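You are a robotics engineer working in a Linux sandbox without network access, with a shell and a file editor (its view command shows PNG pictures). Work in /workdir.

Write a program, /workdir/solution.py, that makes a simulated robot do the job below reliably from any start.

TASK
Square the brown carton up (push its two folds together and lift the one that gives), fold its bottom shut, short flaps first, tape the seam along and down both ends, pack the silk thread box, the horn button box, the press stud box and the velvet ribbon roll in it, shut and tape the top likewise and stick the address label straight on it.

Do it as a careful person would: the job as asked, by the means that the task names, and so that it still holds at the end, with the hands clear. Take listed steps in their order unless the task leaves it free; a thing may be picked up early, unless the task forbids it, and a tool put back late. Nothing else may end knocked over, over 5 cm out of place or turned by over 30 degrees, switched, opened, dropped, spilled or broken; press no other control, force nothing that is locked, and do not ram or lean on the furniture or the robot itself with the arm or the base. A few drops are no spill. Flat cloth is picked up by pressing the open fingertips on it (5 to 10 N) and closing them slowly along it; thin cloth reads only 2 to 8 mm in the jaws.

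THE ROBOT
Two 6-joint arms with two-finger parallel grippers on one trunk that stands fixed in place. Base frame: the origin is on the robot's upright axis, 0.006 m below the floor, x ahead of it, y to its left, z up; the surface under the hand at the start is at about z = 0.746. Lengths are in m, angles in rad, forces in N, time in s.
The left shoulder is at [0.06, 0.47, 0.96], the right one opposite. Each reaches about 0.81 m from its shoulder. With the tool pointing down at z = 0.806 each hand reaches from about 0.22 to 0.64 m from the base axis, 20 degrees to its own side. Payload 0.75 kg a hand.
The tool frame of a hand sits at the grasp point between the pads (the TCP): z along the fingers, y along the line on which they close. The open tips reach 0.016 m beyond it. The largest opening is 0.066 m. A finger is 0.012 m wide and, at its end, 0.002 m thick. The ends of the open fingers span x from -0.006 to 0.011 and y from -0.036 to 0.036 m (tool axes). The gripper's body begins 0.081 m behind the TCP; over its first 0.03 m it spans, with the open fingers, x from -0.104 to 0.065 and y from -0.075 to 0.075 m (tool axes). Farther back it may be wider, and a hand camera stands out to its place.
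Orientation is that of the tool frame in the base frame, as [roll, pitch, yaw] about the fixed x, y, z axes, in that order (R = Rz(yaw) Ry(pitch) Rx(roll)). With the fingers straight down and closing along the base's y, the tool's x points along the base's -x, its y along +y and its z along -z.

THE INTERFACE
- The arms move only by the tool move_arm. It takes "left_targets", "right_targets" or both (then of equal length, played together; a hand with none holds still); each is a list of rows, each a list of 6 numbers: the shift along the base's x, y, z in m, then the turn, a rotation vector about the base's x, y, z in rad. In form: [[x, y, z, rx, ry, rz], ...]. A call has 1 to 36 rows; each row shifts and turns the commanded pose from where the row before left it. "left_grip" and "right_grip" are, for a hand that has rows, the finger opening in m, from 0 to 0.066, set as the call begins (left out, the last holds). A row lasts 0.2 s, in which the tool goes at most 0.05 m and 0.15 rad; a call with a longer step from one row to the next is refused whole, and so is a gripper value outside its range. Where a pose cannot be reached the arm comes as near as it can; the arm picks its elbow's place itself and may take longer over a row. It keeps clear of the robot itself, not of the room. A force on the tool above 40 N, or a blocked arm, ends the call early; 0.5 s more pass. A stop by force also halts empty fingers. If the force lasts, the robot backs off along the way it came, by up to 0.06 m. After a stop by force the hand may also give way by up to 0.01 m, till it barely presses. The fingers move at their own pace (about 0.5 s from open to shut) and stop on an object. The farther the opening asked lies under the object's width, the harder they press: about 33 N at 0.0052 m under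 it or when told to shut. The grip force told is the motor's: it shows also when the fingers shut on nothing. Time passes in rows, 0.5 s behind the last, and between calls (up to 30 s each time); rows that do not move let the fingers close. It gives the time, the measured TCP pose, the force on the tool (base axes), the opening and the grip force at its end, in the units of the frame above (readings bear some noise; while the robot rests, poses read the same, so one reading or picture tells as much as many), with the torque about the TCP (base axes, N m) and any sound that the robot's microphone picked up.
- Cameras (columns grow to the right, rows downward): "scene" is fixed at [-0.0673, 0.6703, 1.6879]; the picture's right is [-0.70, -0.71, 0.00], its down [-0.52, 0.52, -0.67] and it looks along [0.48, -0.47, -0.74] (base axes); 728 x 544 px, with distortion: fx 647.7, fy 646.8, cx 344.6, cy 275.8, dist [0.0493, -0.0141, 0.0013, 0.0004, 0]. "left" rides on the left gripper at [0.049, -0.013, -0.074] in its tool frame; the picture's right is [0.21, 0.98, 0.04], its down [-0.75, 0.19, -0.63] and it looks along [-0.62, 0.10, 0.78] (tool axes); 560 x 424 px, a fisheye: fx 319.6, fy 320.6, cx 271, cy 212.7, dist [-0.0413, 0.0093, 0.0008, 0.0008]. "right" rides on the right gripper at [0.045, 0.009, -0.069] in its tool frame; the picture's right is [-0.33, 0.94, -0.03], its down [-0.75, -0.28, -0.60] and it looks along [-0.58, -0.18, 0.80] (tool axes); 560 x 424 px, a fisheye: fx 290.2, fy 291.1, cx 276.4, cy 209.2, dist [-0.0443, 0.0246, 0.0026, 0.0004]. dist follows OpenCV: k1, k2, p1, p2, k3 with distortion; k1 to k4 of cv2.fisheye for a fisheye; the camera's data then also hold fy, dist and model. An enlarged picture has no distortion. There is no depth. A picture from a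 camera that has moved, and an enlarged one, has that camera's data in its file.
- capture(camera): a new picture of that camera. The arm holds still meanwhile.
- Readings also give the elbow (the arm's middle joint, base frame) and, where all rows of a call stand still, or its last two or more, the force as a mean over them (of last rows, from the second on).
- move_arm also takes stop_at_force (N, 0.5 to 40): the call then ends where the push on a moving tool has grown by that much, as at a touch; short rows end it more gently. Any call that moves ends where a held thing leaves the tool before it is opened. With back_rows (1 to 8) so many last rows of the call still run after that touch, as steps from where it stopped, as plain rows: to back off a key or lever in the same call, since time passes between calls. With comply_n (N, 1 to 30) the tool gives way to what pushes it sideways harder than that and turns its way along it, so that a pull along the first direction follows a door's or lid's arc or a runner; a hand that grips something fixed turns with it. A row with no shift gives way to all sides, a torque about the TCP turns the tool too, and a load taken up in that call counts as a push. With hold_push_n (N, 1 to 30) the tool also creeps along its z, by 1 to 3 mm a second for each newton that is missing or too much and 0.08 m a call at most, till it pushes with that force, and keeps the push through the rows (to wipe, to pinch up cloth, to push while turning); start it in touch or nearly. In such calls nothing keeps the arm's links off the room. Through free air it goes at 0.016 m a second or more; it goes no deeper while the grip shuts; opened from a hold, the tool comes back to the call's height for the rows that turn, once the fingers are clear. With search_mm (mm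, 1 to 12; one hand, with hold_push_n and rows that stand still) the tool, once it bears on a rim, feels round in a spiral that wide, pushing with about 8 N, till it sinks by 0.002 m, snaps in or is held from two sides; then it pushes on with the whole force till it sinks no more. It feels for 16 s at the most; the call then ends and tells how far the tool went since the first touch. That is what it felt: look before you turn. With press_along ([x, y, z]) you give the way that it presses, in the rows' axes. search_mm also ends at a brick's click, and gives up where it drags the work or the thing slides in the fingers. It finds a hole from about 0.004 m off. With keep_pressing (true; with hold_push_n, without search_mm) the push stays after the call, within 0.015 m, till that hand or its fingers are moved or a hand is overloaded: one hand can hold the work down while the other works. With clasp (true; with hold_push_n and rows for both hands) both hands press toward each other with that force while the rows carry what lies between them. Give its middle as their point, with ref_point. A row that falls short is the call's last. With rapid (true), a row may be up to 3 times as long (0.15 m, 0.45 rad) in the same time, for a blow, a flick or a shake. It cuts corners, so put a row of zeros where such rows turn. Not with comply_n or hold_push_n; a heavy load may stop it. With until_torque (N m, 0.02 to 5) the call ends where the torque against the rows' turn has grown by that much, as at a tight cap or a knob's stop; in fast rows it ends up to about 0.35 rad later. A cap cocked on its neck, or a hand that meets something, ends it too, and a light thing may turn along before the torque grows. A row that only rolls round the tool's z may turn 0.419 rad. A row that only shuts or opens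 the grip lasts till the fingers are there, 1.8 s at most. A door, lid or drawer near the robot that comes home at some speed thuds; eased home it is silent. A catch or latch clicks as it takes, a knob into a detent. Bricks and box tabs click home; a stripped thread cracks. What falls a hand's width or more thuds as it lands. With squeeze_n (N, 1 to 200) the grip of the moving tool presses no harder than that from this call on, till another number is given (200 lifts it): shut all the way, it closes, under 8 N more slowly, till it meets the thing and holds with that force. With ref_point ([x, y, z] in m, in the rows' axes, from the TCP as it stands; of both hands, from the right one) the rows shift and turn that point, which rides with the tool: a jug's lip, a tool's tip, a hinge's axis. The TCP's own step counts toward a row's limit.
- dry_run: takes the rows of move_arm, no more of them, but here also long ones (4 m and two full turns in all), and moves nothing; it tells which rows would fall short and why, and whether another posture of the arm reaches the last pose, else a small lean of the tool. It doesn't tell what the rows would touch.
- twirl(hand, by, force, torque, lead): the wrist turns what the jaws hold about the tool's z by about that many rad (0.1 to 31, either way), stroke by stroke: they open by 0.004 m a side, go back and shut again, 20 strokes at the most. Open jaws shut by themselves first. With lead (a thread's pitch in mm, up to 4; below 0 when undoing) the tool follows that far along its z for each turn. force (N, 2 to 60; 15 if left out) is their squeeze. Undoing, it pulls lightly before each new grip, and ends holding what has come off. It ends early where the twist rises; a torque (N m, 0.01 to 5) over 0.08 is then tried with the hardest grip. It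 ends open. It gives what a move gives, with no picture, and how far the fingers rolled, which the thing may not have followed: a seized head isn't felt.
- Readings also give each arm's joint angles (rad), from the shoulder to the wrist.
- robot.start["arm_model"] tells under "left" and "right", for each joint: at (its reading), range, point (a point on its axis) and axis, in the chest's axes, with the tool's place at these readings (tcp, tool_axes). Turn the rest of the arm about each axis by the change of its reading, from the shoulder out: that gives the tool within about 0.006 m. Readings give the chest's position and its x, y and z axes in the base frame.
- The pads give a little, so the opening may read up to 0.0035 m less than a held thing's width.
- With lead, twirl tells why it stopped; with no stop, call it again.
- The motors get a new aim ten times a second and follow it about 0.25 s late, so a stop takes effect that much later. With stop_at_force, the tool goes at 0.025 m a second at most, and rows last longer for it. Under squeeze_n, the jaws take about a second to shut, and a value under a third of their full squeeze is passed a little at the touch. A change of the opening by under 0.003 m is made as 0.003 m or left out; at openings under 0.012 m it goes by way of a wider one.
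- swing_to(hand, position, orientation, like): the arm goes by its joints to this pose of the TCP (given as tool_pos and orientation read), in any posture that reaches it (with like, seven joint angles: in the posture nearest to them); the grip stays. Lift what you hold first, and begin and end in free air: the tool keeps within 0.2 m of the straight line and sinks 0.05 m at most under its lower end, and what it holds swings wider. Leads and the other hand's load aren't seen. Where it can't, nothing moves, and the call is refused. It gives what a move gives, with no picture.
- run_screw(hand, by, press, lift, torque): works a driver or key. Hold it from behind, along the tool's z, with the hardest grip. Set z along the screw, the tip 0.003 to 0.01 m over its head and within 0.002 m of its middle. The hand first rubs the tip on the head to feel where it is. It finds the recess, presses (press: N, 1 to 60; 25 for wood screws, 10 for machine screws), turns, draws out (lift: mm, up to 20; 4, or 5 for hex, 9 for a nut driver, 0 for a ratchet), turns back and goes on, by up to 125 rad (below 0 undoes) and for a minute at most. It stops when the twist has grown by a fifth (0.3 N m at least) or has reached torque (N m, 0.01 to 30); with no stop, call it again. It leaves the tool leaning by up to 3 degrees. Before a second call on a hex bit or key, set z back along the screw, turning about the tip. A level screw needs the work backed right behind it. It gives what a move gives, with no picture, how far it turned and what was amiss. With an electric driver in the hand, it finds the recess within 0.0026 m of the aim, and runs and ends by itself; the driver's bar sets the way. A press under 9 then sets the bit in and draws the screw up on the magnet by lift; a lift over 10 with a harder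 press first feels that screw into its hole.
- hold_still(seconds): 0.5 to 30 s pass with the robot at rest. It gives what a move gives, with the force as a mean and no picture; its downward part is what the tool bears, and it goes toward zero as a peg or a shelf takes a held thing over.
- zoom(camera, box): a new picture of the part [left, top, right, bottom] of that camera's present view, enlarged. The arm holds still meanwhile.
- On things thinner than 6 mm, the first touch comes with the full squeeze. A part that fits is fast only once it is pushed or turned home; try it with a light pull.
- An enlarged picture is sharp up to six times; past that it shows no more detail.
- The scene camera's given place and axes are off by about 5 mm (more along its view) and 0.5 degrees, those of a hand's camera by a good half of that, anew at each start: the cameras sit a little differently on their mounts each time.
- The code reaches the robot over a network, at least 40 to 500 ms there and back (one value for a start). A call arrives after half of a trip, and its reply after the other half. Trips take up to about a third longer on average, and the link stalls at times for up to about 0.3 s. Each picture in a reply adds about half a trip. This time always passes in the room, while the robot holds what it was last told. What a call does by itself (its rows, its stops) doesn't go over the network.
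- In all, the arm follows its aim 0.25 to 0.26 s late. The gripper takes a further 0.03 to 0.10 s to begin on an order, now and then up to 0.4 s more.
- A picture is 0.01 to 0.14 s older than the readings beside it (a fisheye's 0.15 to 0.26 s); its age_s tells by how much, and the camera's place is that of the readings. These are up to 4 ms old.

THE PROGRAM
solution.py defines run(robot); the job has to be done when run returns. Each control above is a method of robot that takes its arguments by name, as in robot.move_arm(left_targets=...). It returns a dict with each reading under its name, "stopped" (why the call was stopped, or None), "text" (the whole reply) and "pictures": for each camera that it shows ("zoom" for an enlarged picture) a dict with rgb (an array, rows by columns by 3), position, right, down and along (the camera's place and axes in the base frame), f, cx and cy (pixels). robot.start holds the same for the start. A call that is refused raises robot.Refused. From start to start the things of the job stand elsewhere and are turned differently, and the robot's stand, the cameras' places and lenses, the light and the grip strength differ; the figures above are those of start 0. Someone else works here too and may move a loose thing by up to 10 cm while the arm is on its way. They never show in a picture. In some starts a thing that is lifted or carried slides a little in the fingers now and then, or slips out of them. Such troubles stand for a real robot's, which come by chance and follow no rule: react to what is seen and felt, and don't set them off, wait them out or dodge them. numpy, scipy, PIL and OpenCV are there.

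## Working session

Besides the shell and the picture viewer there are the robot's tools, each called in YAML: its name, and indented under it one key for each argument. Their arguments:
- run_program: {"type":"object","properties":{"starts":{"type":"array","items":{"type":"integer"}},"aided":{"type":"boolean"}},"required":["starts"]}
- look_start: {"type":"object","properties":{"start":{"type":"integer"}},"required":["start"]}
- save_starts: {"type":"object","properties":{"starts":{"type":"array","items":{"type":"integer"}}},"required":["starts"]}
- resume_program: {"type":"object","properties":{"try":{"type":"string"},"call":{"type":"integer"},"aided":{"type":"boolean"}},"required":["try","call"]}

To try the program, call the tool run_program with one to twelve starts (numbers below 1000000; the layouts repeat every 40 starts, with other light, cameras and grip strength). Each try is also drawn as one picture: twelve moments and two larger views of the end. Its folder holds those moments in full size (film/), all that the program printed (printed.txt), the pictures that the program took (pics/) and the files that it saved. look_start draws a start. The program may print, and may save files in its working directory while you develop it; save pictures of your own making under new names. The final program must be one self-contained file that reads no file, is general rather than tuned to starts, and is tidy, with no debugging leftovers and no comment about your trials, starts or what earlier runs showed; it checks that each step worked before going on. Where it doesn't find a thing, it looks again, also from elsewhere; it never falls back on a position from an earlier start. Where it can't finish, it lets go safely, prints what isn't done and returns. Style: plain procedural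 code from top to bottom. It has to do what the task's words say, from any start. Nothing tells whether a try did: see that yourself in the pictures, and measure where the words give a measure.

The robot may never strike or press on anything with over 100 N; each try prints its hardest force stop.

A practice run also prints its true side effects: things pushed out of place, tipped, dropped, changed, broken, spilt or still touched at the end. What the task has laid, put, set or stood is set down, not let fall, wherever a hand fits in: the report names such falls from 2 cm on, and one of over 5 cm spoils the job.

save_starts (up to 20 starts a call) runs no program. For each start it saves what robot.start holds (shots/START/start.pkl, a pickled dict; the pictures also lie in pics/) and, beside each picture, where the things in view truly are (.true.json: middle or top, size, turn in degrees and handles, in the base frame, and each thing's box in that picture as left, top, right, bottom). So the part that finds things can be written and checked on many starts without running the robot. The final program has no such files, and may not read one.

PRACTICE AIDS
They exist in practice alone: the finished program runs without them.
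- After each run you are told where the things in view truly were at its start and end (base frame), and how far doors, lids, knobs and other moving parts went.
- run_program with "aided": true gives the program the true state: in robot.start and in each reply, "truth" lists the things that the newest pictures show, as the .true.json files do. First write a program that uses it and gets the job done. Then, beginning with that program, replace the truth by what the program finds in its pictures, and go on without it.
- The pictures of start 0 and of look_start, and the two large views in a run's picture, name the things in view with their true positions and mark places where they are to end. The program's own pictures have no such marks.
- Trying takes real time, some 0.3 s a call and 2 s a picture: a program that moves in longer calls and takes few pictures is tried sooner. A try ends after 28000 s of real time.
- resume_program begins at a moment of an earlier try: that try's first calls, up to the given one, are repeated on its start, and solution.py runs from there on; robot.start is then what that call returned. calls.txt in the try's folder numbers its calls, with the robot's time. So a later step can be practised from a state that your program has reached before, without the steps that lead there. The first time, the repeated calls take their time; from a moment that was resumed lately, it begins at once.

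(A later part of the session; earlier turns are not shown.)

```bash
cd /workdir; sed -n 1,560p src/5_job.py
```

```text
# ---------------------------------------------------------------- picking and putting

def is_shut():
    """Whether the long flaps lie down. If so, all four are taken to lie flat, as the tape's edges mislead the cameras."""
    if min(S["flaps"][::2]) > 63:
        note_flaps(dict.fromkeys(range(4), 90))
    return min(S["flaps"][::2]) > 63


def see_carton():
    rest("right", "left")
    find_carton(*SIDES)


def dragging(p, m, places):
    """The poses of a hand that goes along with the carton from the first of its places through the others."""
    o, k = places[0]
    return [(c + axes @ k.T @ (p - o), axes @ k.T @ m) for c, axes in places]


def slide(spot, places):
    """Press the right hand's open fingertips on a spot of the carton, and drag it through places and,
    as it lags, a little beyond."""
    def ways():
        for tilt, roll in product((10, 25, 40, -5), (0, 180)):
            way = dragging(spot, tool(tilt, heading_of(spot - SHOULDER["right"]), roll), places)
            (p, m), by = way[-1], way[-1][0] - spot
            beyond = p + by * 0.01 / max(0.01, np.linalg.norm(by)), rot(0.3 * rotvec(m @ way[0][1].T)) @ m
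            pressed = [(np.r_[p[:2], pushing("right", p, m, -Z * 8)[0][2]], m) for p, m in (*way, beyond)]
            yield [(spot + Z * 0.03, way[0][1]), *pressed, (p + Z * 0.03, m)]

    way = choose("slide the carton", ways(), lambda way: margin("right", way, 0.066, touch=("board",), skip=CARTON))
    travel("right", way, 0.066)
    settle("right")
    move(right=way[1:], step=0.008, turn=0.04)


def tow(places):
    """Take the open carton by a flap, and drag it through places."""
    def ways():
        for i, *option in product((2, 3, 1, 0), (0, 0.04, -0.04), (0, 25, -25, 50, -50), (1, -1)):
            start, at, *_ = pinch_way(i, option, 0)
            yield [start, *dragging(*at, places)], FLAPS[i]

    way, _ = choose("drag the carton", ways(), lambda both: min(postures("right", both[0])[0], margin("right", both[0][:2], 0.036, skip=both[1:])))
    pinch({"right": way})
    move(right=way[2:], step=0.008, turn=0.04)
    release({"right": way})


def centre_carton():
    """Find the standing carton, and bring it back to the work place if it has strayed."""
    for _ in range(3):
        see_carton()
        (c, k), (goal, axes) = S["carton"], S["place"]
        if np.linalg.norm((c - goal)[:2]) < 0.03 and abs(heading_of(k[:, 0] @ axes)) < 8:
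            return
        places = [(c, k), (np.r_[goal[:2], c[2]], axes)]
        if is_shut():
            slide(c + Z * LID, places)
        elif min(S["flaps"]) < 40:
            tow(places)
        else:
            return
        note_carton(*places[-1], S["flaps"], S["shear"])
    see_carton()


def nip(side):
    """Shut the jaws on a flap."""
    if grip(side, 0.0, squeeze_n=200) < 0.0008:
        raise Trouble("a flap was missed")


def grasps(name, most=90):
    """Poses in which to take one of the goods, the upright ones first; most limits their lean."""
    c, k, half = S["room"][name][0]
    turns = range(0, 360, 30) if "roll" in name else (0, 180)
    leans = sorted((abs(pitch) + 2 * abs(bank), pitch, bank) for pitch, bank in product(range(-50, 51, 10), range(-24, 25, 8)))
    for (_, pitch, bank), turn in product([lean for lean in leans if lean[0] <= most], turns):
        m = k @ spin(Z, turn) @ spin(X, bank) @ spin(Y, 180 + pitch)
        yield c + Z * (half[2] - 0.007) + m[:, 2] * (0.007 + half[1] * math.sin(abs(bank) * DEG) / 2), m


def in_jaws(name, at):
    """The block of one of the goods once the jaws have squared it to themselves."""
    c, k, half = S["room"][name][0]
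    across = at[1][:, 1]
    along = unit(np.cross(across, Z))
    return c, np.column_stack([along, across, np.cross(along, across)]), half


def from_above(p, m):
    return [(p - m[:, 2] * 0.03 + Z * 0.04, m), (p - m[:, 2] * 0.03, m), (p, m)]


def grasp_margin(side, name, at):
    way = from_above(*at)
    lifted = [(c + p - at[0], k, half) for c, k, half in S["room"].get(name, []) for p, _ in way]
    return min(margin(side, way, 0.066, touch=("board", name)), apart(lifted, blocks_but("board", "walls", "feeder", *GOODS)))


def handy(side, name, most=90):
    return any(grasp_margin(side, name, at) > 0.008 for at in grasps(name, most))


def lowered(side, spot, m):
    """The pose, with these tool axes, in which what the hand holds comes down on a spot."""
    c, k, half = S["held"][side][0]
    return spot + Z * (np.abs((m @ k)[2]) @ half) - m @ c, m


def pick(side, name):
    """Take one of the goods, looking at it again from just above."""
    rest(other(side))
    for _ in range(4):
        at = choose(f"take the {name}", grasps(name), lambda at: grasp_margin(side, name, at), 0.008, -0.005)
        travel(side, from_above(*at), 0.066)
        before = S["room"][name][0]
        find_good(name, side)
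        c, k, half = S["room"][name][0]
        if np.linalg.norm(c - before[0]) > 0.015:
            continue
        at = min(grasps(name), key=lambda new: np.abs(new[1] - at[1]).sum())
        travel(side, from_above(*at))
        go(side, *from_above(*at)[1])
        settle(side)
        go(side, *at, step=0.008)
        if abs(grip(side, 0.0, squeeze_n=12) - 2 * half[1]) < 0.008:
            hold(side, name, [in_jaws(name, at)], at)
            del S["room"][name]
            return move(**{side: from_above(*at)[1::-1]}, step=0.012)
        grip(side, 0.066)
        go(side, *from_above(*at)[0])
    raise Trouble(f"the {name} can't be gripped")


def let_go(side, name):
    """Open the jaws a little, and note that what they held now stands under them."""
    c, k, half = moved(S["held"][side], *pose(side))[0]
    hold(side)
    S["room"][name] = [(ground(c) + Z * half[2], spin(Z, heading_of(k[:, 0])), half)]
    grip(side, min(0.066, width(side) + 0.012))


def free_places(name, half, spots, tests):
    """The spots and axes where one of the goods would lie free and pass a test, those for the earlier tests first."""
    for suits, spot, turn in product(tests, spots, range(0, 180, 30)):
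        room = S["room"]
        S["room"] = {**room, name: [(spot + Z * half[2], spin(Z, turn), half)]}
        fits = apart(S["room"][name], blocks_but(name, "board")) > 0.02 and suits()
        S["room"] = room
        if fits:
            yield spot, spin(Z, turn)


def set_down(side, name, spots, *tests):
    """Put what a hand holds on the first of these spots where it passes a test."""
    _, axes, half = S["held"][side][0]
    leans = sorted(product(range(-20, 21, 10), repeat=2), key=np.linalg.norm)[:21]
    options = (lowered(side, spot, k @ spin(Z, back) @ spin(X, bank) @ spin(Y, pitch) @ axes.T)
               for spot, k in free_places(name, half, spots, tests) for (pitch, bank), back in product(leans, (0, 180)))
    p, m = choose(f"set the {name} down", options, lambda at: grasp_margin(side, name, at), 0.008)
    travel(side, [(p + Z * 0.05, m), (p, m)])
    go(side, p - Z * 0.002, step=0.01)
    let_go(side, name)
    move(**{side: from_above(p, m)[1::-1]}, step=0.015)


def board_spots(cost, step=0.02):
    """Places all over the board and on the table by its left end, the cheapest first."""
    o, b = S["board"]
    return sorted((ground(o + b @ [x, y, 0]) for x, y in product(np.arange(-0.145, 0.15, step), [*np.arange(-0.385, 0.4, step), 0.49])), key=cost)


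def hand_over(side, name):
    """Bring one of the goods to where the other hand can take it; others that take up that place are moved first."""
    def reach(good):
        return np.linalg.norm((S["room"][good][0][0] - SHOULDER["right"])[:2])

    spots = board_spots(lambda p: max(np.linalg.norm(p - SHOULDER[side]) - 0.03, np.linalg.norm(p - SHOULDER[other(side)])))[:250]
    tests = [lambda most=most: handy(other(side), name, most) and handy(side, name, most) for most in (16, 36)]
    for good in sorted(set(GOODS) & set(S["room"]) - {name}, key=reach):
        if not any(free_places(name, S["room"][name][0][2], spots, tests)) and handy("left", good):
            move_aside(good, lambda: reach(good) > 0.73, lambda: reach(good) > 0.66)
    pick(side, name)
    set_down(side, name, spots, *tests)


def move_aside(name, *tests):
    """Put one of the goods where it is not in the way."""
    if not handy("left", name):
        hand_over("right", name)
    was = S["room"][name][0][0]
    pick("left", name)
    set_down("left", name, board_spots(lambda p: np.linalg.norm(p - was) + 0.8 * np.linalg.norm(p - SHOULDER["left"])), *tests)


# ---------------------------------------------------------------- squaring up

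def fold_shifts(angle, front):
    """How far the left and the right fold have moved once the carton is opened to an angle
    and its lower long wall is raised to another."""
    end, front = (angle - front) * DEG, front * DEG
    return (np.array([0, 0, 0.21 * math.sin(front)]),
            np.array([0, 0.36 - 0.21 * math.cos(front) - 0.15 * math.cos(end), 0.15 * math.sin(end) - 0.0055]))


def left_fold_way(flat, option):
    """The left hand's poses: over its fold, beside it, on the board, pushing, lifted, and leaning away."""
    o, k = flat
    x, tilt, away, turn, roll = option
    return [(o + k @ [x, y, z], k @ tool(lean, -90 + turn, roll)) for y, z, lean in (
        (0.04, 0.09, tilt), (0.016, 0.02, tilt), (0.016, 0, tilt), (-0.008, 0, tilt), (-0.004, 0.2, tilt),
        (0.04, 0.13, away - 6), (0.03, 0.05, away))]


def left_fold_margin(flat, option, skip=()):
    return margin("left", left_fold_way(flat, option), touch=("board", "walls"), skip=skip)


def left_fold_options(tilt):
    return [(x, tilt, away, turn, roll) for turn, x, roll, away in product((0, 15, -15, 30), (-0.025, 0, -0.04, 0.025), (180, 0), (44, 39, 34))]


def right_fold_ways(o, k):
    """Ways for the right hand: over its fold, on the board, and lifting."""
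    for tilt, turn, x, roll in product((25, 20, 30), (0, -15, 15, -30), (-0.025, -0.04), (180, 0)):
        lifted = [Y * 0.016 + fold_shifts(*angles)[1] for angles in ((60, 10), (137, 66))]
        yield [(o + k @ (by + [x, -0.378, 0]), k @ tool(tilt, 90 + turn, roll)) for by in (Z * 0.09, Z * 0, *lifted)]


def right_fold_margin(way):
    return margin("right", way, touch=("board",), skip=("walls", *GOODS))


def opened(o, k):
    """The middle and axes of the flat carton once it is squared up."""
    return o + k @ [0, -HALF[1], HALF[0] + CARD / 2], k @ spin(Y, -90)


def standing_ways(c, k, shear, place):
    """Ways for the right hand to the lying carton's upper bottom flap, and with it to over a place."""
    goal, goal_axes = place
    turn = rotvec(goal_axes @ k.T)
    p = c + k @ [HALF[0] * math.cos(shear * DEG), 0, HINGE[0] + FLAP - 0.02]
    for pitch, yaw, sign in product((9, 18), (0, 15, 30, -15, 8, 22, 38), (1, -1)):
        z = k @ spin(X, yaw) @ spin(Y, pitch) @ -Z
        m = frame(z, sign * np.cross(z, Z))
        way = [(p - z * 0.045, m), (p, m)]
        for part in np.linspace(0, 1, 10):
            turned = rot(turn * part)
            middle = c + (goal - goal_axes[:, 1] * 0.03 - c) * part
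            middle[2] = S["board"][0][2] + np.abs(turned @ k)[2] @ tube_block(c, k)[2] + 0.03
            way.append((middle + turned @ (p - c), turned @ frame(z * [1, 1, 0], m[:, 0])))
        over, m = way[-1]
        yield way + [(over + goal_axes[:, 1] * 0.03 + Z * 0.005, spin(goal_axes[:, 1], -12) @ m)]


def standing_margin(way):
    return margin("right", way, 0.04, skip=("walls",))


def flat_place():
    """Where the flat carton lies, if it can be squared up there; else the nearest place where it can with some to spare.
    Also gives the left hand's tilt: the more it tilts, the higher it meets the fold and the harder it has to push."""
    def suits(*flat):
        return (apart([block(*flat, (-126, -362, 0), (126, 0, 150))], STAND + S["room"]["feeder"] + S["room"]["gun"]) > 0.015
                and any(left_fold_margin(flat, option, GOODS) > 0.008 for option in left_fold_options(tilt))
                and any(right_fold_margin(way) > 0.005 for way in right_fold_ways(*flat))
                and any(standing_margin(way) > 0.003 for way in standing_ways(*opened(*flat), 0, S["place"])))

    o, b = S["board"]
    places = [(o + b @ [x, y, 0], b @ spin(Z, turn)) for x, y, turn in
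              product(np.arange(-0.12, 0.05, 0.015), np.arange(0.12, 0.35, 0.015), (0, 8, -8, 16))]
    places.sort(key=lambda at: np.linalg.norm(at[0] - S["flat"][0]) + 0.1 * np.linalg.norm(at[1] - S["flat"][1]))
    for tilt in (23, 26, 30):
        if suits(*S["flat"]):
            return S["flat"], tilt
        for p, k in places:
            if all(suits(p + k @ by * 0.012, k) for by in (X - Y, Y, -X, 0 * X)):
                return (p, k), tilt
    raise Trouble("there is no place to square the carton up")


def flat_way(goal):
    """Places of the flat carton on its way to a goal. It passes the feeder on the near side."""
    (o, k), x = S["flat"], S["board"][1][:, 0]
    return [(o, k), (o + x * min((goal[0] - o) @ x, 0), goal[1]), goal]


def make_room(goal, tilt):
    """Move goods that are in the way of the flat carton, of the left hand at its fold, or of the work place."""
    def in_way(option):
        return [name for name in GOODS if left_fold_margin(goal, option, set(GOODS) - {name}) < 0.006]

    def off_way(name, gap=0.035):
        return apart(S["room"][name], [tube_block(*S["place"])]) > gap and apart(S["room"][name], [flat_block(*at) for at in way]) > 0.012

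    way = flat_way(goal) if goal is not S["flat"] else []
    option = min((option for option in left_fold_options(tilt) if left_fold_margin(goal, option, GOODS) > 0.008), key=lambda option: len(in_way(option)))
    hand = arm_blocks("left", posture("left", *left_fold_way(goal, option)[2]), 0)
    for name in GOODS:
        if name in in_way(option) or not off_way(name):
            move_aside(name, lambda: off_way(name, 0.06) and apart(S["room"][name], hand) > 0.02
                       and left_fold_margin(goal, option, set(S["room"]) - {name}) > 0.008)


def square_up():
    """Push the two folds together, lift the right one and crease the walls beyond square.
    The fingertips have to meet the folds halfway up: the left ones do so from the board, the right ones from just above it."""
    o, k = flat = S["flat"]
    y = k[:, 1]
    option = choose("reach the left fold", left_fold_options(S["tilt"]), lambda option: left_fold_margin(flat, option), 0.01)
    ways = {"left": left_fold_way(flat, option),
            "right": choose("reach the right fold", right_fold_ways(o, k), right_fold_margin, 0.01)}
    (left, left_axes), (right, right_axes), away = ways["left"][2], ways["right"][1], ways["left"][-1]
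    for side in SIDES:
        travel(side, ways[side], 0.0)
    (find_lying if S["lifted"] else find_flat)()
    if np.linalg.norm(S["flat"][0] - o) > 0.008 or np.linalg.norm(aim("right")[0] - right) > 0.1:
        raise Trouble("the flat carton has been moved")
    move([(left + Z * 0.02, left_axes)], [(right + Z * 0.02, right_axes)])
    move([(left - Z * 0.005, left_axes)], [(right - Z * 0.001, right_axes)], step=0.004)
    left[2], floor = pose("left")[0][2] - 0.003, pose("right")[0][2]
    line = unit((left - right) * [1, 1, 0])
    lean = rotvec(away[1] @ left_axes.T)

    def span():
        return np.linalg.norm(pose("left")[0] - pose("right")[0])

    def level(side, p, m, force):
        return np.r_[pushing(side, p, m, force)[0][:2], p[2]], m

    def push(*stages, step=0.006):
        """Go through stages of opening angle, angle of the lower wall, force, shift to the left and lean of the left hand."""
        fine = [stage for a, b in zip(stages, stages[1:]) for stage in np.linspace(a, b, 7)[1:]]
        move([level("left", left + y * (by - 0.012) + k @ fold_shifts(a, front)[0], rot(lean * part) @ left_axes, -line * min(force, 7))
              for a, front, force, by, part in fine],
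             [level("right", right + y * (by + 0.012) + k @ fold_shifts(a, front)[1], right_axes, line * force)
              for a, front, force, by, _ in fine], step=step)

    for force, up in ((12, 0.004), (18, 0.004), (23, 0.004), (28, 0.0055), (32, 0.003)):
        right[2] = floor + up
        move([(left, left_axes)], [(right + y * 0.004, right_axes)], step=0.004)
        settle("right", within=0.001)
        push((2, 0, 0, 0, 0), (2, 0, force, 0, 0), step=0.004)
        flat_span = span()
        push((2, 0, force, 0, 0), (6, 0, force, 0, 0), (14, 0, min(force, 18), 0, 0), (30, 0, 10, 0, 0))
        if span() < flat_span - 0.007:
            break
        push((30, 0, 10, 0, 0), (2, 0, 10, 0, 0))
    else:
        push((2, 0, 10, 0, 0), (2, 0, -6, 0, 0))
        raise Trouble("neither fold gives")
    S["lifted"], S["room"]["walls"] = True, [tube_block(*opened(o, k))]
    push((30, 0, 8, 0, 0), (66, 14, 4, 0, 0))
    push((66, 14, 4, 0, 0), (100, 36, 4, 0, 0), (137, 66, 4, 0, 0), step=0.012)
    wait(10)
    push((137, 66, 4, 0, 0), (126, 54, 4, 0.036, 0), (114, 38, 3, 0.026, 0.7), (104, 14, 2, 0, 1), step=0.012)
    go("left", *away, step=0.005)
    shift("right", -y * 0.04, step=0.005)
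    move([(away[0] + Z * 0.06 + y * 0.02, away[1])], [(aim("right")[0] + Z * 0.05 - y * 0.03, right_axes)])


def work_place():
    """Where the carton is to stand: on the board, clear of gun and feeder, and handy for both arms."""
    o, b = S["board"]
    for spot in board_spots(lambda p: np.linalg.norm((p[:2] - [0.39, -0.175]) * [1.2, 1]), 0.01):
        c = spot + Z * (HINGE[0] + FLAP)
        ray = c - SHOULDER["right"]
        k = spin(Z, heading_of(ray) + np.interp(np.linalg.norm(ray[:2]), [0.4, 0.45, 0.48], [0, -7, -11]))
        if ((c - o) @ b)[0] > -0.1 and apart([tube_block(c, k)], S["room"]["gun"] + S["room"]["feeder"] + S["room"]["label"]) > 0.075:
            return c, k
    raise Trouble("there is no place for the carton")


def stand_up(c, k, shear):
    """Take the lying carton by its upper bottom flap and stand it on its top flaps, at the work place or near it.
    A short drag over the board at the end pulls it square."""
    S["room"]["walls"] = [tube_block(c, k)]
    goal, axes = S["place"]
    places = ((goal - axes[:, 1] * back, axes @ spin(Z, turn)) for turn, back in product((0, -12, 12), (0, 0.025, 0.05)))
    way, place = choose("stand the carton up", ((way, place) for place in places for way in standing_ways(c, k, shear, place)),
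                        lambda both: standing_margin(both[0]), 0.004)
    travel("right", way, 0.04)
    settle("right")
    go("right", *way[1], step=0.01)
    nip("right")
    hold("right", "carton")
    move(right=way[2:-1], step=0.012)
    settle("right")
    hold("right")
    note_carton(*place, [0] * 4)
    shift("right", -Z * 0.04, step=0.006)
    shift("right", place[1][:, 1] * 0.03, step=0.005)
    grip("right", 0.036)
    go("right", *way[-1])


# ---------------------------------------------------------------- flaps

def sweep(i, goal):
    return np.linspace(S["flaps"][i] + (-22 if goal > 0 else 38), goal, 9)


def push_way(i, option, goal, reach):
    """The poses in which a fingertip comes down beside a flap and pushes it in to an angle."""
    c, k = S["carton"]
    offset, m = option
    points = []
    for angle in sweep(i, goal):
        hinge, axes = flap_frame(c, k, i, angle)
        radius = np.interp(angle * np.sign(goal), [-55, -35, 20, 80], [0.072, 0.06, 0.06, reach])
        points.append(hinge + axes @ [0.005 * np.sign(goal), 0, radius] + offset)
    return [(p, m) for p in (np.r_[points[0][:2], c[2] + LID + FLAP + 0.025], *points)]


def push_margin(side, i, option, goal, reach, **options):
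    flap = [[flap_block(*S["carton"], i, sorted((a, goal, S["flaps"][i]))[1])] for a in (S["flaps"][i], *sweep(i, goal))]
    return margin(side, push_way(i, option, goal, reach), near=flap, skip=FLAPS[i:i + 1], **options)


def slanting(headings, offset=(0, 0)):
    k = S["carton"][1]
    return [(k[:, :2] @ offset, k @ tool(tilt, heading, roll)) for tilt, heading, roll in
            product((35, 45, 25, 55, 65, 15, 75), headings, (0, 180, 90, -90))]


def upright():
    k = S["carton"][1]
    return [(k[:, 0] * across, k @ spin(Y, pitch) @ spin(X, bank) @ frame(-Z, sign * X)) for bank, pitch, across, sign in
            product((0, 10, -10, 20), (10, -10, 20, -20, 0), (-0.03, -0.015, -0.045, 0, 0.02, 0.035), (1, -1))]


def way_back(way):
    return way[-2:3:-2] + way[:1]


def push_flap(side, i, options, goal, reach):
    """Push a flap to an angle while the other hand holds the carton, and stay there. Gives the way back."""
    option = choose(f"push the {FLAPS[i]}", options, lambda option: push_margin(
        side, i, option, goal, reach, touch=() if i % 2 else CARTON, beside=resting(other(side))))
    way = push_way(i, option, goal, reach)
    travel(side, way, 0.0)
    move(**{side: way[1:]}, step=0.012)
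    return way_back(way)


def bend_short_flaps(goal):
    """Push both short flaps at once, so that the carton stays where it is."""
    index = {"left": 1, "right": 3}

    def way(side, option):
        return push_way(index[side], option, goal, 0.045)

    plan = choose_pair("bend the short flaps", {"left": slanting((-90, -110, -70, -130, -50)), "right": slanting((90, 70, 110, 50))}, way,
                       lambda side, option: push_margin(side, index[side], option, goal, 0.045, touch=CARTON if goal > 0 else ()))
    ways = {side: way(side, plan[side]) for side in SIDES}
    for side in SIDES[::-1]:
        travel(side, ways[side], 0.0)
    move(**{side: ways[side][1:2] for side in SIDES})
    move(**{side: ways[side][2:] for side in SIDES})
    wait(6)
    move(**{side: way_back(ways[side]) for side in SIDES})
    note_flaps({i: 0.53 * goal for i in index.values()})


def pinch_way(i, option, goal):
    """The poses in which a hand comes to a flap's edge, takes it by its faces and turns it to an angle."""
    along, pitch, sign = option
    poses = []
    for angle in np.linspace(S["flaps"][i], goal, 9):
        hinge, axes = flap_frame(*S["carton"], i, angle)
        z = axes @ spin(X, -pitch) @ -Z
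        poses.append((hinge + axes @ [0, along, FLAP - 0.024], frame(z, sign * np.cross(z, axes[:, 0]))))
    return [drawn_back(*poses[0]), *poses]


def drawn_back(p, m):
    return p - m[:, 2] * 0.06, m


def pinch(ways):
    """Take flaps by their faces, at the start of these ways."""
    for side in sorted(ways, reverse=True):
        travel(side, ways[side], 0.036)
    settle(*ways)
    move(**{side: way[1:2] for side, way in ways.items()}, step=0.012)
    for side in ways:
        nip(side)


def release(ways):
    """Let go of flaps at the end of these ways."""
    move(**{side: way[-1:] for side, way in ways.items()}, turn=0.07)
    for side in ways:
        grip(side, 0.02)
    move(**{side: [drawn_back(*way[-1])] for side, way in ways.items()}, step=0.015)


def crease(i):
    """Take a short flap by its faces and crease it inward."""
    options = product((60, 56, 52, 48, 44), product((0, 0.02, -0.02, 0.035, -0.035), (0, 10, -10, 20, -20), (1, -1)))
    goal, option = choose(f"crease the {FLAPS[i]}", options, lambda both: margin(
        "right", pinch_way(i, both[1], both[0]), 0.02, skip=FLAPS[i:i + 1]), 0.004)
    way = pinch_way(i, option, goal)
    pinch({"right": way})
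    move(right=way[2:], turn=0.07)
    wait(10)
    release({"right": pinch_way(i, option, 0.55 * goal)})
    note_flaps({i: 0.5 * goal})


def hold_seam():
    """Bring the far flap down beside the near one, and pin both with the open left hand."""
    c, k = S["carton"]
    hold_down(([(c + k @ [x, y - 0.0006 * abs(turn), LID + z], k @ tool(tilt, -90 + turn, roll))
                for x, z in ((0.032, 0.08), (0.028, 0.045), (0.008, 0.025), (0, 0))]
               for y, turn, tilt, roll in product((0.078, 0.085), (0, 12, -12, 24, -24), (35, 45, 55, 25), (0, 180))),
              0.066, resting("right"), 16)


def fold_shut():
    """Fold the short flaps in, then the long ones over them, and leave the left hand pressing on the seam.
    A long flap jams on short ones that stand up, so one of those is creased far in and the other held down
    till the first long flap lies over both."""
    option = choose("fold the far flap", product((0.083,), (70, 60, 80, 50), (1, -1)),
                    lambda option: margin("left", pinch_way(0, option, 60), 0.02, skip=FLAPS[:2], touch=("walls",)), 0.01)
    pinch({"left": pinch_way(0, option, 60)})
    if min(S["flaps"][1::2]) < 80 or S["flaps"][0] < 25:
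        back = push_flap("right", 1, upright(), 145, 0.038)
        wait(10)
        move(right=back)
        note_flaps({1: 82})
        back = push_flap("right", 3, slanting((90, 70, 110, 50), (-0.02, 0)), 105, 0.05)
        move(left=pinch_way(0, option, 60)[2:], turn=0.07)
        wait(5)
        move(left=pinch_way(0, option, 34)[-1:], turn=0.07)
        move(right=back)
    move(left=pinch_way(0, option, 34)[-1:], turn=0.07)
    note_flaps({0: 33, 1: 86, 3: 86})
    back = push_flap("right", 2, slanting((70, 45, 90, 20), (0, 0.033)), 105, 0.045)
    note_carton(S["carton"][0] + (pose("left")[0] - aim("left")[0]) * [1, 1, 0], S["carton"][1], [33, 90, 90, 90])
    release({"left": pinch_way(0, option, 34)})
    hold_seam()
    move(right=back[-1:])
    note_flaps({0: 90})


# ---------------------------------------------------------------- taping

def hold_down(ways, opening, beside, force):
    """Pin the carton with the left hand, by the first of these ways that is clear of the blocks beside."""
    way = choose("hold the carton down", ways, lambda way: margin("left", way, opening, touch=CARTON, beside=beside))
    travel("left", way, opening)
    settle("left")
    move(left=way[1:], step=0.008)
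```

```bash
cd /workdir; sed -n 560,900p src/5_job.py
```

```text
    move(left=way[1:], step=0.008)
    pin("left", *way[-1], force)


def gun_way(gun, turn):
    """The poses in which the right hand comes down on the gun's handle. They keep the wrist from going straight."""
    g, k = gun
    return [(g + k @ HANDLE + Z * up, k @ spin(Z, turn) @ spin(X, turn / 2 + bank) @ GUN_GRASP)
            for up, bank in ((0.11, 8), (0.08, 8), (0.05, 6), (0.025, 3), (0, 0))]


def best_gun_way(gun):
    """The room that the bare hand has on its best way to the gun at a place, and that way."""
    held, S["held"]["right"] = S["held"]["right"], []
    ways = [(min(0.008, margin("right", way, 0.05, touch=("board",), skip=("gun",))), way)
            for way in (gun_way(gun, turn) for turn in (0, 3, 6, 9, 12))]
    S["held"]["right"] = held
    return max(ways, key=lambda both: both[0])


def gun_room(place):
    return apart(gun_blocks(*place), STAND + blocks_but("board", "gun"))


def gun_place(aside):
    """The nearest place where the gun lies free and can be taken, from one this far to the right of its first."""
    shifts = sorted(product(np.arange(-0.03, 0.1, 0.015), np.arange(-0.075, 0.05, 0.015), (0, 0.01, 0.02)), key=np.linalg.norm)
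    (o, b), (g, k) = S["board"], S["home"]
    places = ((g + k @ [x, y - aside, 0], k @ spin(Z, 800 * turn)) for x, y, turn in shifts)
    return choose("lay the tape gun down", (place for place in places if np.all(np.abs((place[0] - o) @ b)[:2] < BOARD - 0.02)),
                  lambda place: min(best_gun_way(place)[0], gun_room(place)), 0.008)


def gun_near(place, far, degrees):
    g, k = S["gun"]
    return np.linalg.norm(g - place[0]) < far and abs(heading_of(k[:, 0] @ place[1])) < degrees


def gun_stayed():
    """Look at the gun, and tell whether it lies where it was thought to."""
    before = S["gun"]
    find_gun()
    return gun_near(before, 0.015, 10)


def grip_handle():
    if not 0.017 < grip("right", 0.0, squeeze_n=200) < 0.027:
        raise Trouble("the tape gun's handle was missed")


def drag_gun(goal):
    """Take the gun's handle from above, and drag the gun to another place."""
    def ways():
        g, k = S["gun"]
        short = heading_of(goal[1][:, 0] @ k)
        for turn, tilt, roll in product((short, short - math.copysign(360, short)), (0, -12, 12, -24), (180, 0)):
            places = [(g + (goal[0] - g) * min(1, 1.5 * part), k @ spin(Z, turn * part ** 1.5)) for part in np.linspace(0, 1, 13)]
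            way = dragging(g + k @ (HANDLE + [-0.025, 0, 0.004]), k @ tool(tilt, 0, roll), places)
            yield [(way[0][0] + Z * 0.09, way[0][1]), *way, (way[-1][0] + Z * 0.09, way[-1][1])], places

    def best_way():
        return choose("drag the tape gun", ways(), lambda both: min(
            margin("right", both[0], 0.05, touch=("board",), skip=("gun",)),
            min(map(gun_room, both[1][2:])) - min(0, gun_room(S["gun"]) - 0.004)), 0.008)[0]

    for _ in range(3):
        travel("right", best_way(), 0.05)
        if gun_stayed():
            break
    way = best_way()
    travel("right", way)
    settle("right")
    go("right", *way[1], step=0.012)
    grip_handle()
    move(right=way[2:-1], step=0.008, turn=0.06)
    grip("right", 0.05)
    note_lying_gun(*goal)
    go("right", *way[-1])
    find_gun()


def raising_way(place, at):
    """The poses in which the gun is tipped up on its nose, lifted and swung round. Held level, it would swivel in the jaws."""
    (g, k), (p, m) = place, at
    handy = SHOULDER["right"] + unit((p - SHOULDER["right"]) * [1, 1, 0]) * 0.37
    way = []
    for part in np.linspace(0, 1, 7)[1:]:
        tipped = spin(Z, 24 * part) @ spin(k[:, 1], 66 * part) @ m
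        hanging = max(np.abs(axes[2]) @ half - c[2] for c, axes, half in moved(S["held"]["right"], np.zeros(3), tipped))
        way.append((np.r_[(p + (handy - p) * part)[:2], g[2] + hanging + 0.01], tipped))
    p, m = way[-1]
    swings = ([(p + Z * lift, spin(Z, turn) @ m) for turn in np.linspace(0, 130, 7)] for lift in (0.05, 0.1, 0.15, 0.2))
    return way + choose("swing the tape gun", swings, lambda poses: margin("right", poses, 0.022, beside=resting("left")))


def take_gun():
    """Take the tape gun by its handle, after dragging it to where the hand has room for that, and bring it to the carton."""
    for _ in range(4):
        if best_gun_way(S["gun"])[0] < 0.002 or not gun_near(S["home"], 0.15, 35):
            drag_gun(gun_place(0.0))
        travel("right", best_gun_way(S["gun"])[1], 0.05)
        if gun_stayed() and best_gun_way(S["gun"])[0] > -0.001:
            break
    else:
        raise Trouble("the tape gun doesn't come within reach")
    way = best_gun_way(S["gun"])[1]
    move(right=way[1:3])
    settle("right")
    move(right=way[3:], step=0.008)
    grip_handle()
    note_gun(*gun_in_jaws(np.zeros(6)))
    raising = raising_way(S["gun"], way[-1])
    move(right=raising[:6], step=0.006, turn=0.035)
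    move(right=raising[6:], step=0.012)
    travel("right", taping_way(-45))
    slip = find_roller()
    if np.linalg.norm(slip[:3]) > 0.007 or np.linalg.norm(slip[3:]) > 22 * DEG:
        raise Trouble("the tape gun has slid in the jaws")


def put_gun_back(aside):
    """Lay the gun down, nose first, about this far to the right of its first place."""
    place = gun_place(aside)
    way = best_gun_way(place)[1]
    travel("right", raising_way(place, way[-1])[::-1])
    with suppress(Trouble):
        find_roller()
    lowering = raising_way(place, way[-1])[::-1]
    (p, m), (roller, axes) = way[-1], S["roller"]
    move(right=lowering[:8], step=0.012)
    move(right=[*lowering[8:], (p - m @ (roller + axes @ (HANDLE - ROLLER)), m)], step=0.006, turn=0.035)
    grip("right", 0.05)
    hold("right")
    note_lying_gun(*place)
    move(right=way[3::-1])


def roller_at(along, up, lean):
    """The hand's pose for the roller's middle at a place over the seam (mm), the handle trailing by lean."""
    c, k = S["carton"]
    offset, gun = S["roller"]
    m = k @ spin(X, lean) @ np.column_stack([-Z, -Y, -X]) @ gun.T
    return c + k @ [0, along / 1000, LID + up / 1000] - m @ offset, m


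def taping_way(lean):
    stops = [(-160, -30, 0), (-95, -46, 0), (-95, -8, 0), (-125, 30, 0), *((y, 1, 0) for y in range(-100, -20, 10)), (60, 1, -20),
             (130, 26, lean + 10), (138, 15, lean), (95, -50, lean), (100, -50, -25), (145, -50, -25), (145, 50, -25)]
    return [roller_at(*stop) for stop in stops]


def roll_on(*stops, step=0.006):
    """Lead the roller through stops; tells what was heard."""
    move(right=[roller_at(*stop) for stop in stops], step=step, turn=0.06)
    return str(S["reply"].get("heard") or "")


def roll_wall(end, first, last, lean):
    """Press the roller on an end wall till the tape is heard to take, and roll it on to another height.
    The gun gives way backward and downward, so the aim lies inside the wall and higher. Gives where it ends."""
    def pressed(depth):
        return end - np.sign(end) * depth, first + depth * (0.1 - 0.0055 * lean) + math.copysign(max(depth - 20, 0), last - first), lean

    roll_on(pressed(-14), step=0.01)
    settle("right")
    for depth in range(8, 45, 4):
        if "rip" in roll_on(pressed(depth)):
            along, up = pressed(max(depth, 16) + 9)[0], pressed(depth + 4)[1]
            roll_on(pressed(depth + 4), (along, (3 * up + last) / 4, lean), (along, last, lean))
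            return along
    raise Trouble("the tape doesn't take")


def tape():
    """Lay one strip up the right end, along the seam and down the left end, while the left hand holds the carton."""
    c, k = S["carton"]
    top = c + Z * LID
    end = (HALF[1] + CARD / 2 + ROLLER_RADIUS) * 1000
    lean = choose("tape the seam", (-62, -58, -55, -52, -48), lambda lean: margin("right", taping_way(lean)[-6:], 0.022, skip=CARTON), 0.008, -0.005)
    swept = [b for stop in ((-30, 12, 0), (20, 12, -10), (60, 12, -20), (110, 12, -30), (end, -40, lean))
             for q in postures("right", [roller_at(*stop)])[1] for b in arm_blocks("right", q, 0.022)]
    pin("left", *S["pinned"]["left"], 16)
    roll_wall(-end, -48 if S["packed"] else -42, -8, 0)
    roll_on((-end - 4, -4, 0), (-end - 4, 32, 0), (-94, 32, 0), step=0.01)
    roll_on((-94, 1, 0))
    roll_on((-30, 1, 0))
    unpin("left")
    hold_down(([(top + k @ [sign * 0.058, y, z], k @ tool(tilt, -90 - sign * turn, roll)) for z in (0.03, 0)]
               for y, sign, tilt, turn, roll in
               product((0.045, 0.07, 0.085), (1, -1), (40, 50, 60, 70), (45, 35, 60, 25), (180, 0, 90, -90, 135, -135))), 0.0, swept, 16)
    roll_on((20, 1, -10), (60, 1, -20))
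    roll_on((112, 2, -30))
    roll_on((end + 10, 26, lean + 10), (end + 18, 15, lean), step=0.01)
    along = roll_wall(end, -14, -48, lean)
    roll_on((along + 4, -48, -30))
    roll_on((end + 25, -48, -25), step=0.01)
    S["taped"] = True
    roll_on((end + 25, 50, -18), (0, 70, -10), (-end, 70, 0), step=0.02)
    unpin("left")


# ---------------------------------------------------------------- turning over and packing

def turning_way(option):
    """The right hand's poses to pinch the lower near flap, to roll the carton over and to let it down."""
    yaw, tilt = option
    c, k = S["carton"]
    floor = S["board"][0][2]
    middle, _, half = closed_block(c, k)
    spot = np.array([-HALF[0], 0.022 - HALF[1], -0.102])
    p, m = c + k @ spot, k @ tool(tilt, 90, 0)
    pinching = [(p - k[:, 1] * 0.05 + Z * 0.03, m), (p - k[:, 1] * 0.045, m), (p, m)]
    lowering = []
    for part in np.linspace(1, 0, 7):
        level = spin(Z, yaw * part) @ S["place"][1]
        edge = np.r_[S["place"][0][:2], floor - 0.005] + level[:, 1] * (HALF[1] - 0.012)
        lowering.append((edge + level @ spin(X, (tilt - 90) * part) @ (spot * [-1, 1, -1] + [0, -HALF[1], LID]),
                         level @ tool(45 + 45 * part, 90, 180)))
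    goal = lowering[0][0] - lowering[0][1] @ m.T @ (p - middle)
    rolling = []
    for part in np.linspace(0, 1, 13):
        heading = np.interp(part, [0, 1], [heading_of(m[:, 2]), heading_of(lowering[0][1][:, 2])])
        turned = tool(min(90, tilt + 60 * part), heading, 180 * part)
        centre = middle + (goal - middle) * part
        centre[2] = floor + np.abs((turned @ m.T @ k)[2]) @ half + 0.04
        rolling.append((centre + turned @ m.T @ (p - middle), turned))
    return pinching, rolling, lowering


def lifted_off(p, m):
    return p + Z * 0.06, tool(30, heading_of(m[:, 2]), 180)


def turning_margin(option):
    pinching, rolling, lowering = turning_way(option)
    bare = margin("right", [*pinching, *rolling, *lowering, lifted_off(*lowering[-1])], 0.02, skip=CARTON)
    hold("right", "carton", [closed_block(*S["carton"])], pinching[-1])
    laden = margin("right", rolling, skip=CARTON)
    hold("right")
    return min(bare, laden)


def turn_over():
    """Pinch the right end of the lower near flap while the left hand holds the carton, roll the carton over
    onto its left edge, and let it swivel down in the pinch."""
    c, k = S["carton"]
    option = choose("turn the carton over", product((-15, -30, 0, -45), (55, 50, 45)), turning_margin, 0.008)
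    pinching, rolling, lowering = turning_way(option)
    travel("right", pinching + rolling + lowering, 0.036)
    hold_down(([(c + k @ [-0.055, y, LID + z], m) for z in (0.03, 0)] for y, (_, m) in
               product((0.03, 0.06, 0.08), slanting((-90, -110, -70, -130)))), 0.0, resting("right"), 12)
    go("right", *pinching[1])
    settle("right")
    go("right", *pushing("right", *pinching[2], k[:, 1] * 5), step=0.008)
    if np.linalg.norm(pose("right")[0] - pinching[2][0]) > 0.012:
        go("right", *pinching[1], step=0.008)
        raise Trouble("the lower flap doesn't give way")
    nip("right")
    go("right", *pinching[2])
    with suppress(Trouble):
        find_carton()
    if (S["carton"][0] - c) @ k[:, 1] > 0.012:
        raise Trouble("the carton has slid away from the pinch")
    unpin("left")
    rest("left")
    hold("right", "carton")
    move(right=rolling + lowering[:1], step=0.015)
    hold("right")
    move(right=lowering, step=0.008)
    grip("right", 0.02)
    go("right", *lifted_off(*lowering[-1]), step=0.015)
    note_carton(np.r_[S["place"][0][:2], S["board"][0][2] + LID], S["place"][1], [0, 0, 0, 10])
    S["taped"] = False


def open_up():
    """Crease all four flaps outward, so that a hand will fit inside."""
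    index = {"left": 0, "right": 2}

    def way(side, option, part=1.0):
        return pinch_way(index[side], option[1:], option[0] * part)

    centre_carton()
    if max(S["flaps"][::2]) > -15:
        options = {"left": product((-65, -58, -50), (0.03, 0.05, 0.01, -0.01), (40, 30, 50, 20), (1, -1)),
                   "right": product((-65, -58), (0, -0.03, 0.03), (-30, -40, -50, -15), (1, -1))}
        plan = choose_pair("open the long flaps", options, way,
                           lambda side, option: margin(side, way(side, option), 0.02, skip=[FLAPS[index[side]]]), 0.036, 0.008)
        ways = {side: way(side, plan[side]) for side in SIDES}
        pinch(ways)
        move(**{side: ways[side][2:] for side in SIDES}, turn=0.07)
        wait(6)
        release({side: way(side, plan[side], 0.55) for side in SIDES})
        note_flaps({index[side]: plan[side][0] / 2 for side in SIDES})
        centre_carton()
    if max(S["flaps"][1::2]) > -15:
        bend_short_flaps(-55)
        centre_carton()
    if max(S["flaps"]) > -10:
        raise Trouble("the top flaps don't stay open")


def fetch(name):
    """Get one of the goods into the right hand."""
    if not handy("right", name, 26) and (handy("left", name) or not handy("right", name)):
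        hand_over("left", name)
    pick("right", name)


def packing_way(name, across, along):
    """The right hand's poses down into a quarter of the carton, leaning toward the middle."""
    c, k = S["carton"]

    def way(y, m):
        p, m = lowered("right", c + k @ [across * 0.035, along * y, 2 * CARD - LID], m)
        return [(p - k[:, 1] * along * back + Z * up, m) for back, up in ((0.015, 0.19), (0.015, 0.09), (0.005, 0.05), (0, 0.015), (0, 0))]

    ways = (way(y, k @ spin(Y, -across * bank) @ spin(X, along * pitch) @ spin(Z, turn) @ S["held"]["right"][0][1].T)
            for y, pitch, bank, turn in product((0.044, 0.04), (10, 5, 15, 0, 20, -8, -16), (15, 12, 18, 21), (90, -90)))
    return choose(f"pack the {name}", ways, lambda poses: margin("right", poses, width("right") + 0.008, touch=("board",)), 0.01, -0.004)


def pack(name, *quarter):
    """Set one of the goods down on the carton's floor, unless it is in there."""
    find_goods()
    rest("right")
    find_carton("right")
    if distance(S["room"][name][0][0][None], [tube_block(*S["carton"])]) > -0.01:
        if np.linalg.norm((S["carton"][0] - S["place"][0])[:2]) > 0.04:
            centre_carton()
        fetch(name)
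        travel("right", packing_way(name, *quarter))
        find_carton()
        way = packing_way(name, *quarter)
        travel("right", way)
        move(right=way[1:3], step=0.02)
        settle("right")
        move(right=way[3:], step=0.008)
        if pose("right")[0][2] < way[-1][0][2] + 0.012:
            let_go("right", name)
        move(right=way[3::-1], step=0.015)
```

```bash
cd /workdir; sed -n 900,1180p src/5_job.py; sed -n 232,272p src/4_sight.py; cat /tmp/cov.txt
```

```text
        move(right=way[3::-1], step=0.015)
        if S["load"]["right"]:
            raise Trouble(f"the {name} doesn't get down to the carton's floor")
    del S["room"][name]
    S["packed"].append(name)


# ---------------------------------------------------------------- the label

def peeling_way(tilt, turn, roll):
    """The left hand's poses to the label's free end, and up with it."""
    o, b = S["label"]
    p, m = o - b[:, 0] * 0.043, b @ spin(Y, tilt) @ tool(90, turn, roll)
    return [(p - m[:, 2] * 0.04 + Z * 0.05, m), (p - m[:, 2] * 0.035, m), (p, m), (p + Z * 0.04 - b[:, 0] * 0.012, m), (p + Z * 0.11, m)]


def laying_ways(turn, roll):
    """Ways for the left hand to lay the label along the seam, and to slip off it."""
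    c, k = S["carton"]
    for tilt in (35, 42, 50, 28):
        m = k @ spin(Z, -90) @ spin(Y, tilt) @ tool(90, turn, roll)
        yield [(c + k @ [0, y, LID + z], m) for y, z in ((0.055, 0.11), (0.055, 0.06), (0.055, 0.016), (0.1, 0.022), (0.13, 0.07))]


def laying_margin(way):
    return margin("left", way, 0.012, touch=CARTON)


def peel_label():
    """Peel the label off its feeder with the left hand."""
    def room(option):
        return min(margin("left", peeling_way(*option), 0.024, touch=("label", "feeder")), max(map(laying_margin, laying_ways(*option[1:]))))

    centre_carton()
    watch("left", S["label"][0], 0.3)
    find_label()
    option = choose("take the label", ((tilt, turn, roll) for turn, tilt, roll in product((0, -15, 15, -30), (20, 28, 36), (90, -90))), room)
    way = peeling_way(*option)
    travel("left", way, 0.024)
    go("left", *way[1])
    settle("left")
    go("left", *way[2], step=0.006)
    grip("left", 0.0, squeeze_n=200)
    move(left=way[3:], step=0.005)
    if label_at(*S["label"], ["right"], ("label", "feeder")) is not None:
        raise Trouble("the label has stayed on its feeder")
    S["room"]["label"], S["label grip"] = [], option[1:]
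    hold("left", "label", [block(way[-1][0], S["label"][1] @ spin(Y, option[0] + 15), (0, -38, -10), (105, 38, 10))])


def stick_label():
    """Lay the label along the seam with the left hand, and press it on with the right."""
    c, k = S["carton"]

    def dab(y, m):
        return [(c + k @ [0, y, LID + z], m) for z in (0.04, -0.01, 0.04)]

    if S["load"]["left"]:
        way = choose("lay the label on", laying_ways(*S["label grip"]), laying_margin)
        travel("left", way)
        settle("left")
        move(left=way[1:3], step=0.006)
        hold("left", "label")
    m = choose("press the label on", (k @ tool(*v) for v in product((20, 30, 10), (90, 60, 120, 30), (0, 180, 90, -90))),
               lambda m: margin("right", dab(-0.01, m)[:2], touch=CARTON, beside=resting("left")))
    travel("right", dab(-0.01, m), 0.0)
    if S["load"]["left"]:
        pin("right", c + k @ [0, -0.01, LID], m, 8)
        grip("left", 0.012)
        hold("left")
        move(left=way[3:], step=0.005)
        unpin("right")
    rest("left")
    for y in (0.015, 0.04, 0.06, -0.035):
        move(right=dab(y, m), step=0.01)
    see_carton()
    c, k = S["carton"]
    turn = label_at(c + k @ [0, 0.012, LID], k @ spin(Z, 90), SIDES, CARTON)
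    if turn is None or abs(turn) > 10:
        raise Trouble("the label doesn't lie straight on the carton")


# ---------------------------------------------------------------- the steps
# Each step begins with a look, so that it can be tried again, and ends with a check.

def prepare():
    for side in SIDES:
        take_up(side)
    survey()


def take_stock():
    o, b = S["board"]
    S["gun"], S["label"] = (o + b @ [0, -0.32, 0], b @ spin(Z, 10)), (o + b @ [0.08, 0.3, 0.075], b)
    watch("left", o + b @ [0, 0.3, 0], 0.33, tilts=(0, 10, 20))
    watch("right", S["gun"][0], 0.33, tilts=(0, 10, 20))
    find_gun()
    find_label()
    find_goods()
    S["home"], S["place"] = S["gun"], work_place()


def lay_out():
    """Bring the flat carton to where both hands have room at its folds."""
    find_flat()
    find_goods()
    for _ in range(4):
        goal, S["tilt"] = flat_place()
        make_room(goal, S["tilt"])
        if goal is S["flat"]:
            break
        slide(flat_block(*S["flat"])[0] + Z * 0.006, flat_way(goal))
        rest("right")
        find_flat()


def erect():
    for _ in range(2):
        if S["lifted"]:
            rest("left", "right")
            if abs(find_lying()[2]) < 35:
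                return
        else:
            lay_out()
        square_up()
    raise Trouble("the carton has sprung back")


def stand():
    if "carton" not in S:
        rest("left", "right")
        stand_up(*find_lying())


def stiffen():
    """Crease the short flaps. They then give more easily than the open tube shears or slides."""
    centre_carton()
    for i in (1, 3):
        if S["flaps"][i] < 12:
            crease(i)
            centre_carton()
    if min(S["flaps"][1::2]) < 8:
        raise Trouble("the short flaps haven't taken a crease")


def shut_flaps():
    """Fold the upper flaps shut, and see that the left hand has a finger well on each of the long ones."""
    centre_carton()
    if is_shut():
        hold_seam()
    else:
        if min(S["flaps"][1::2]) < 45 and S["flaps"][0] < 25:
            bend_short_flaps(105)
            centre_carton()
            if min(S["flaps"][1::2]) < 35:
                stiffen()
                raise Trouble("the short flaps don't stay in")
        fold_shut()
    rest("right")
    find_carton("right")
    (c, k), (p, m) = S["carton"], pose("left")
    tips = np.abs((p - c + np.outer([-0.034, 0.034], m[:, 1])) @ k)
    if tips[:, 0].min() < 0.012 or np.any(tips[:, 1:] > [0.099, LID + 0.012]) or not is_shut():
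        raise Trouble("the flaps aren't held flat")


def seal(aside):
    """Fold the upper flaps shut and tape them."""
    if not S["taped"]:
        shut_flaps()
        if not attempt(take_gun, hands=["right"]):
            raise Trouble("the tape gun can't be taken")
        tape()
        put_gun_back(aside)
    see_carton()
    found = np.nan
    for turn in (0, 60, 80):
        watch("right", S["carton"][0], 0.38, turn)
        found = np.fmax(found, seen_tape(look(*SIDES, at=S["carton"][0])))
        if np.all(found >= 0.1):
            break
    if np.nanmin(found) < 0.07:
        S["taped"] = False
        raise Trouble("the tape has a gap")


def upend():
    centre_carton()
    turn_over()


def tidy_gun(aside):
    """See that the gun lies about this far to the right of its first place."""
    goal = gun_place(aside) if aside else S["home"]
    watch("right", S["gun"][0], 0.33)
    find_gun()
    if not gun_near(goal, 0.03, 18):
        drag_gun(goal)
    if not gun_near(goal, 0.03, 18):
        raise Trouble("the tape gun is out of its place")


STEPS = [("finding the board", prepare), ("finding the things", take_stock), ("squaring the carton up", erect),
         ("standing it up", stand), ("creasing the short flaps", stiffen),
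         ("shutting and taping the bottom", seal, 0.07), ("putting the tape gun aside", tidy_gun, 0.07),
         ("turning the carton over", upend), ("opening the top", open_up),
         *((f"packing the {name}", pack, name, *place) for name, place in zip(GOODS, ((1, 1), (-1, 1), (-1, -1), (1, -1)))),
         ("shutting and taping the top", seal, 0.0), ("putting the tape gun in its place", tidy_gun, 0.0),
         ("peeling the label off", peel_label), ("sticking it on", stick_label)]


def draw_back(side):
    """Take a hand a little away from whatever it is near."""
    p, m = aim(side)
    ways = [[(p + by * part, m) for part in (0.3, 0.6, 1)] for by in (
        Z * up - m[:, 2] * back for up, back in ((0, 0), (0.03, 0.06), (0.07, 0.03), (0.1, 0), (0, 0.08), (0.18, 0)))]
    move(**{side: choose("draw back", ways, lambda way: margin(side, way[-1:], width(side), beside=resting(other(side))), least=-0.9)}, step=0.012)


def free_hand(side):
    """Put down what a hand holds, or note where it has dropped that, and take the hand clear. The label stays in it."""
    wait(1)
    load, gripping = S["load"][side], width(side) > 0.0008 and S["reply"][side + "_grasp_force"] > 4
    if side in S["pinned"]:
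        unpin(side)
    if load in ("gun", *GOODS) and gripping:
        draw_back(side)
        if load == "gun":
            return put_gun_back(0.0)
        return set_down(side, load, board_spots(lambda p: np.linalg.norm(p - aim(side)[0])), lambda: True)
    if load in GOODS:
        let_go(side, load)
    elif load == "gun":
        c, k, _ = moved(S["held"][side], *pose(side))[0]
        note_lying_gun(ground(c), spin(Z, heading_of(k[:, 0])))
    elif load == "carton" and gripping:
        shift(side, -Z * 0.04, step=0.006)
    if load != "label":
        hold(side)
        if gripping:
            grip(side, min(0.066, width(side) + 0.016))
    draw_back(side)


def succeeds(step, *args):
    try:
        step(*args)
        return True
    except Exception as trouble:
        print("Trouble:", trouble if isinstance(trouble, Trouble) else repr(trouble))
        return False


def attempt(step, *args, hands=SIDES[::-1]):
    """Try a step a few times; after each failure the hands put down what they hold."""
    for _ in range(4):
        if succeeds(step, *args):
            return True
        if not all([any(succeeds(free_hand, side) for _ in range(4)) for side in hands]):
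            break
    return False


def run(robot):
    S.clear()
    S.update(robot=robot, reply=robot.start, room={}, load=dict.fromkeys(SIDES), held={side: [] for side in SIDES}, packed=[], pinned={},
             lifted=False, taped=False)
    note_errors(np.zeros(42))
    for side in SIDES:
        reset_aim(side)
    for i, (_, *step) in enumerate(STEPS):
        if not attempt(*step):
            for side in SIDES[::-1] if "place" in S else ():
                succeeds(rest, side)
            print("Not done:", ", ".join(what for what, *_ in STEPS[i:]))
            return


def watch(side, target, far, turn=0, tilts=(20, 10, 30, 0)):
    """Take a free hand to where its camera sees a point from its own side."""
    heading = heading_of(target - SHOULDER[side]) + turn
    poses = ((target - m @ (EYE + GAZE * (far + more)), m) for more in (0, 0.06, -0.06, 0.12) for m in (
        tool(tilt, heading + swing, 0) for swing, tilt in product((0, 20, -20, 40, -40), tilts)))
    travel(side, [choose("look", poses, lambda at: margin(side, [at], 0.066, beside=resting(other(side))))], 0.066)


def rest(*sides):
    """Take hands out of the way, to where they overlook the work place."""
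    for side in sides:
        watch(side, S["place"][0] + Z * 0.02, 0.55 if side == "left" else 0.38)


def chroma(camera, points):
    shade = sample(camera["shade"], project(camera, points))
    return shade[..., ::2] - shade[..., 1:2] - S["cast"][camera["name"]]


def tinted(camera, points, hue):
    tint = chroma(camera, points)
    return tint @ unit(hue) > np.maximum(0.45 * np.linalg.norm(hue), 0.9 * np.linalg.norm(tint, axis=2))


def cream_tops(cameras, hue, around, blocks):
    """The likeliest places, level with a point and round it, of a cream top on something that has a hue."""
    grid = around + np.moveaxis(np.mgrid[-0.3:0.3:0.005, -0.6:0.6:0.005, :1], 0, -1)[:, :, 0]
    cream, tint = np.zeros((2, *grid.shape[:2]))
    for camera in cameras:
        seen = in_view(camera, grid.reshape(-1, 3), blocks).reshape(tint.shape)
        bright = sample(camera["shade"], project(camera, grid))[..., 1] > np.percentile(camera["shade"][..., 1], 99) - 0.5
        cream += seen & bright & (np.linalg.norm(chroma(camera, grid) - CREAM, axis=2) < 0.16)
        tint += seen & ~bright & tinted(camera, grid, hue)
    cream = ndimage.gaussian_filter(cream, 3.5) - ndimage.gaussian_filter(cream, 8)
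    votes = cream * np.minimum(ndimage.gaussian_filter(tint, 5), 0.1)
    peaks = (cream == ndimage.maximum_filter(cream, 7)) & (votes > 0.001)
    return grid[peaks][np.argsort(-votes[peaks])[:4]]
```

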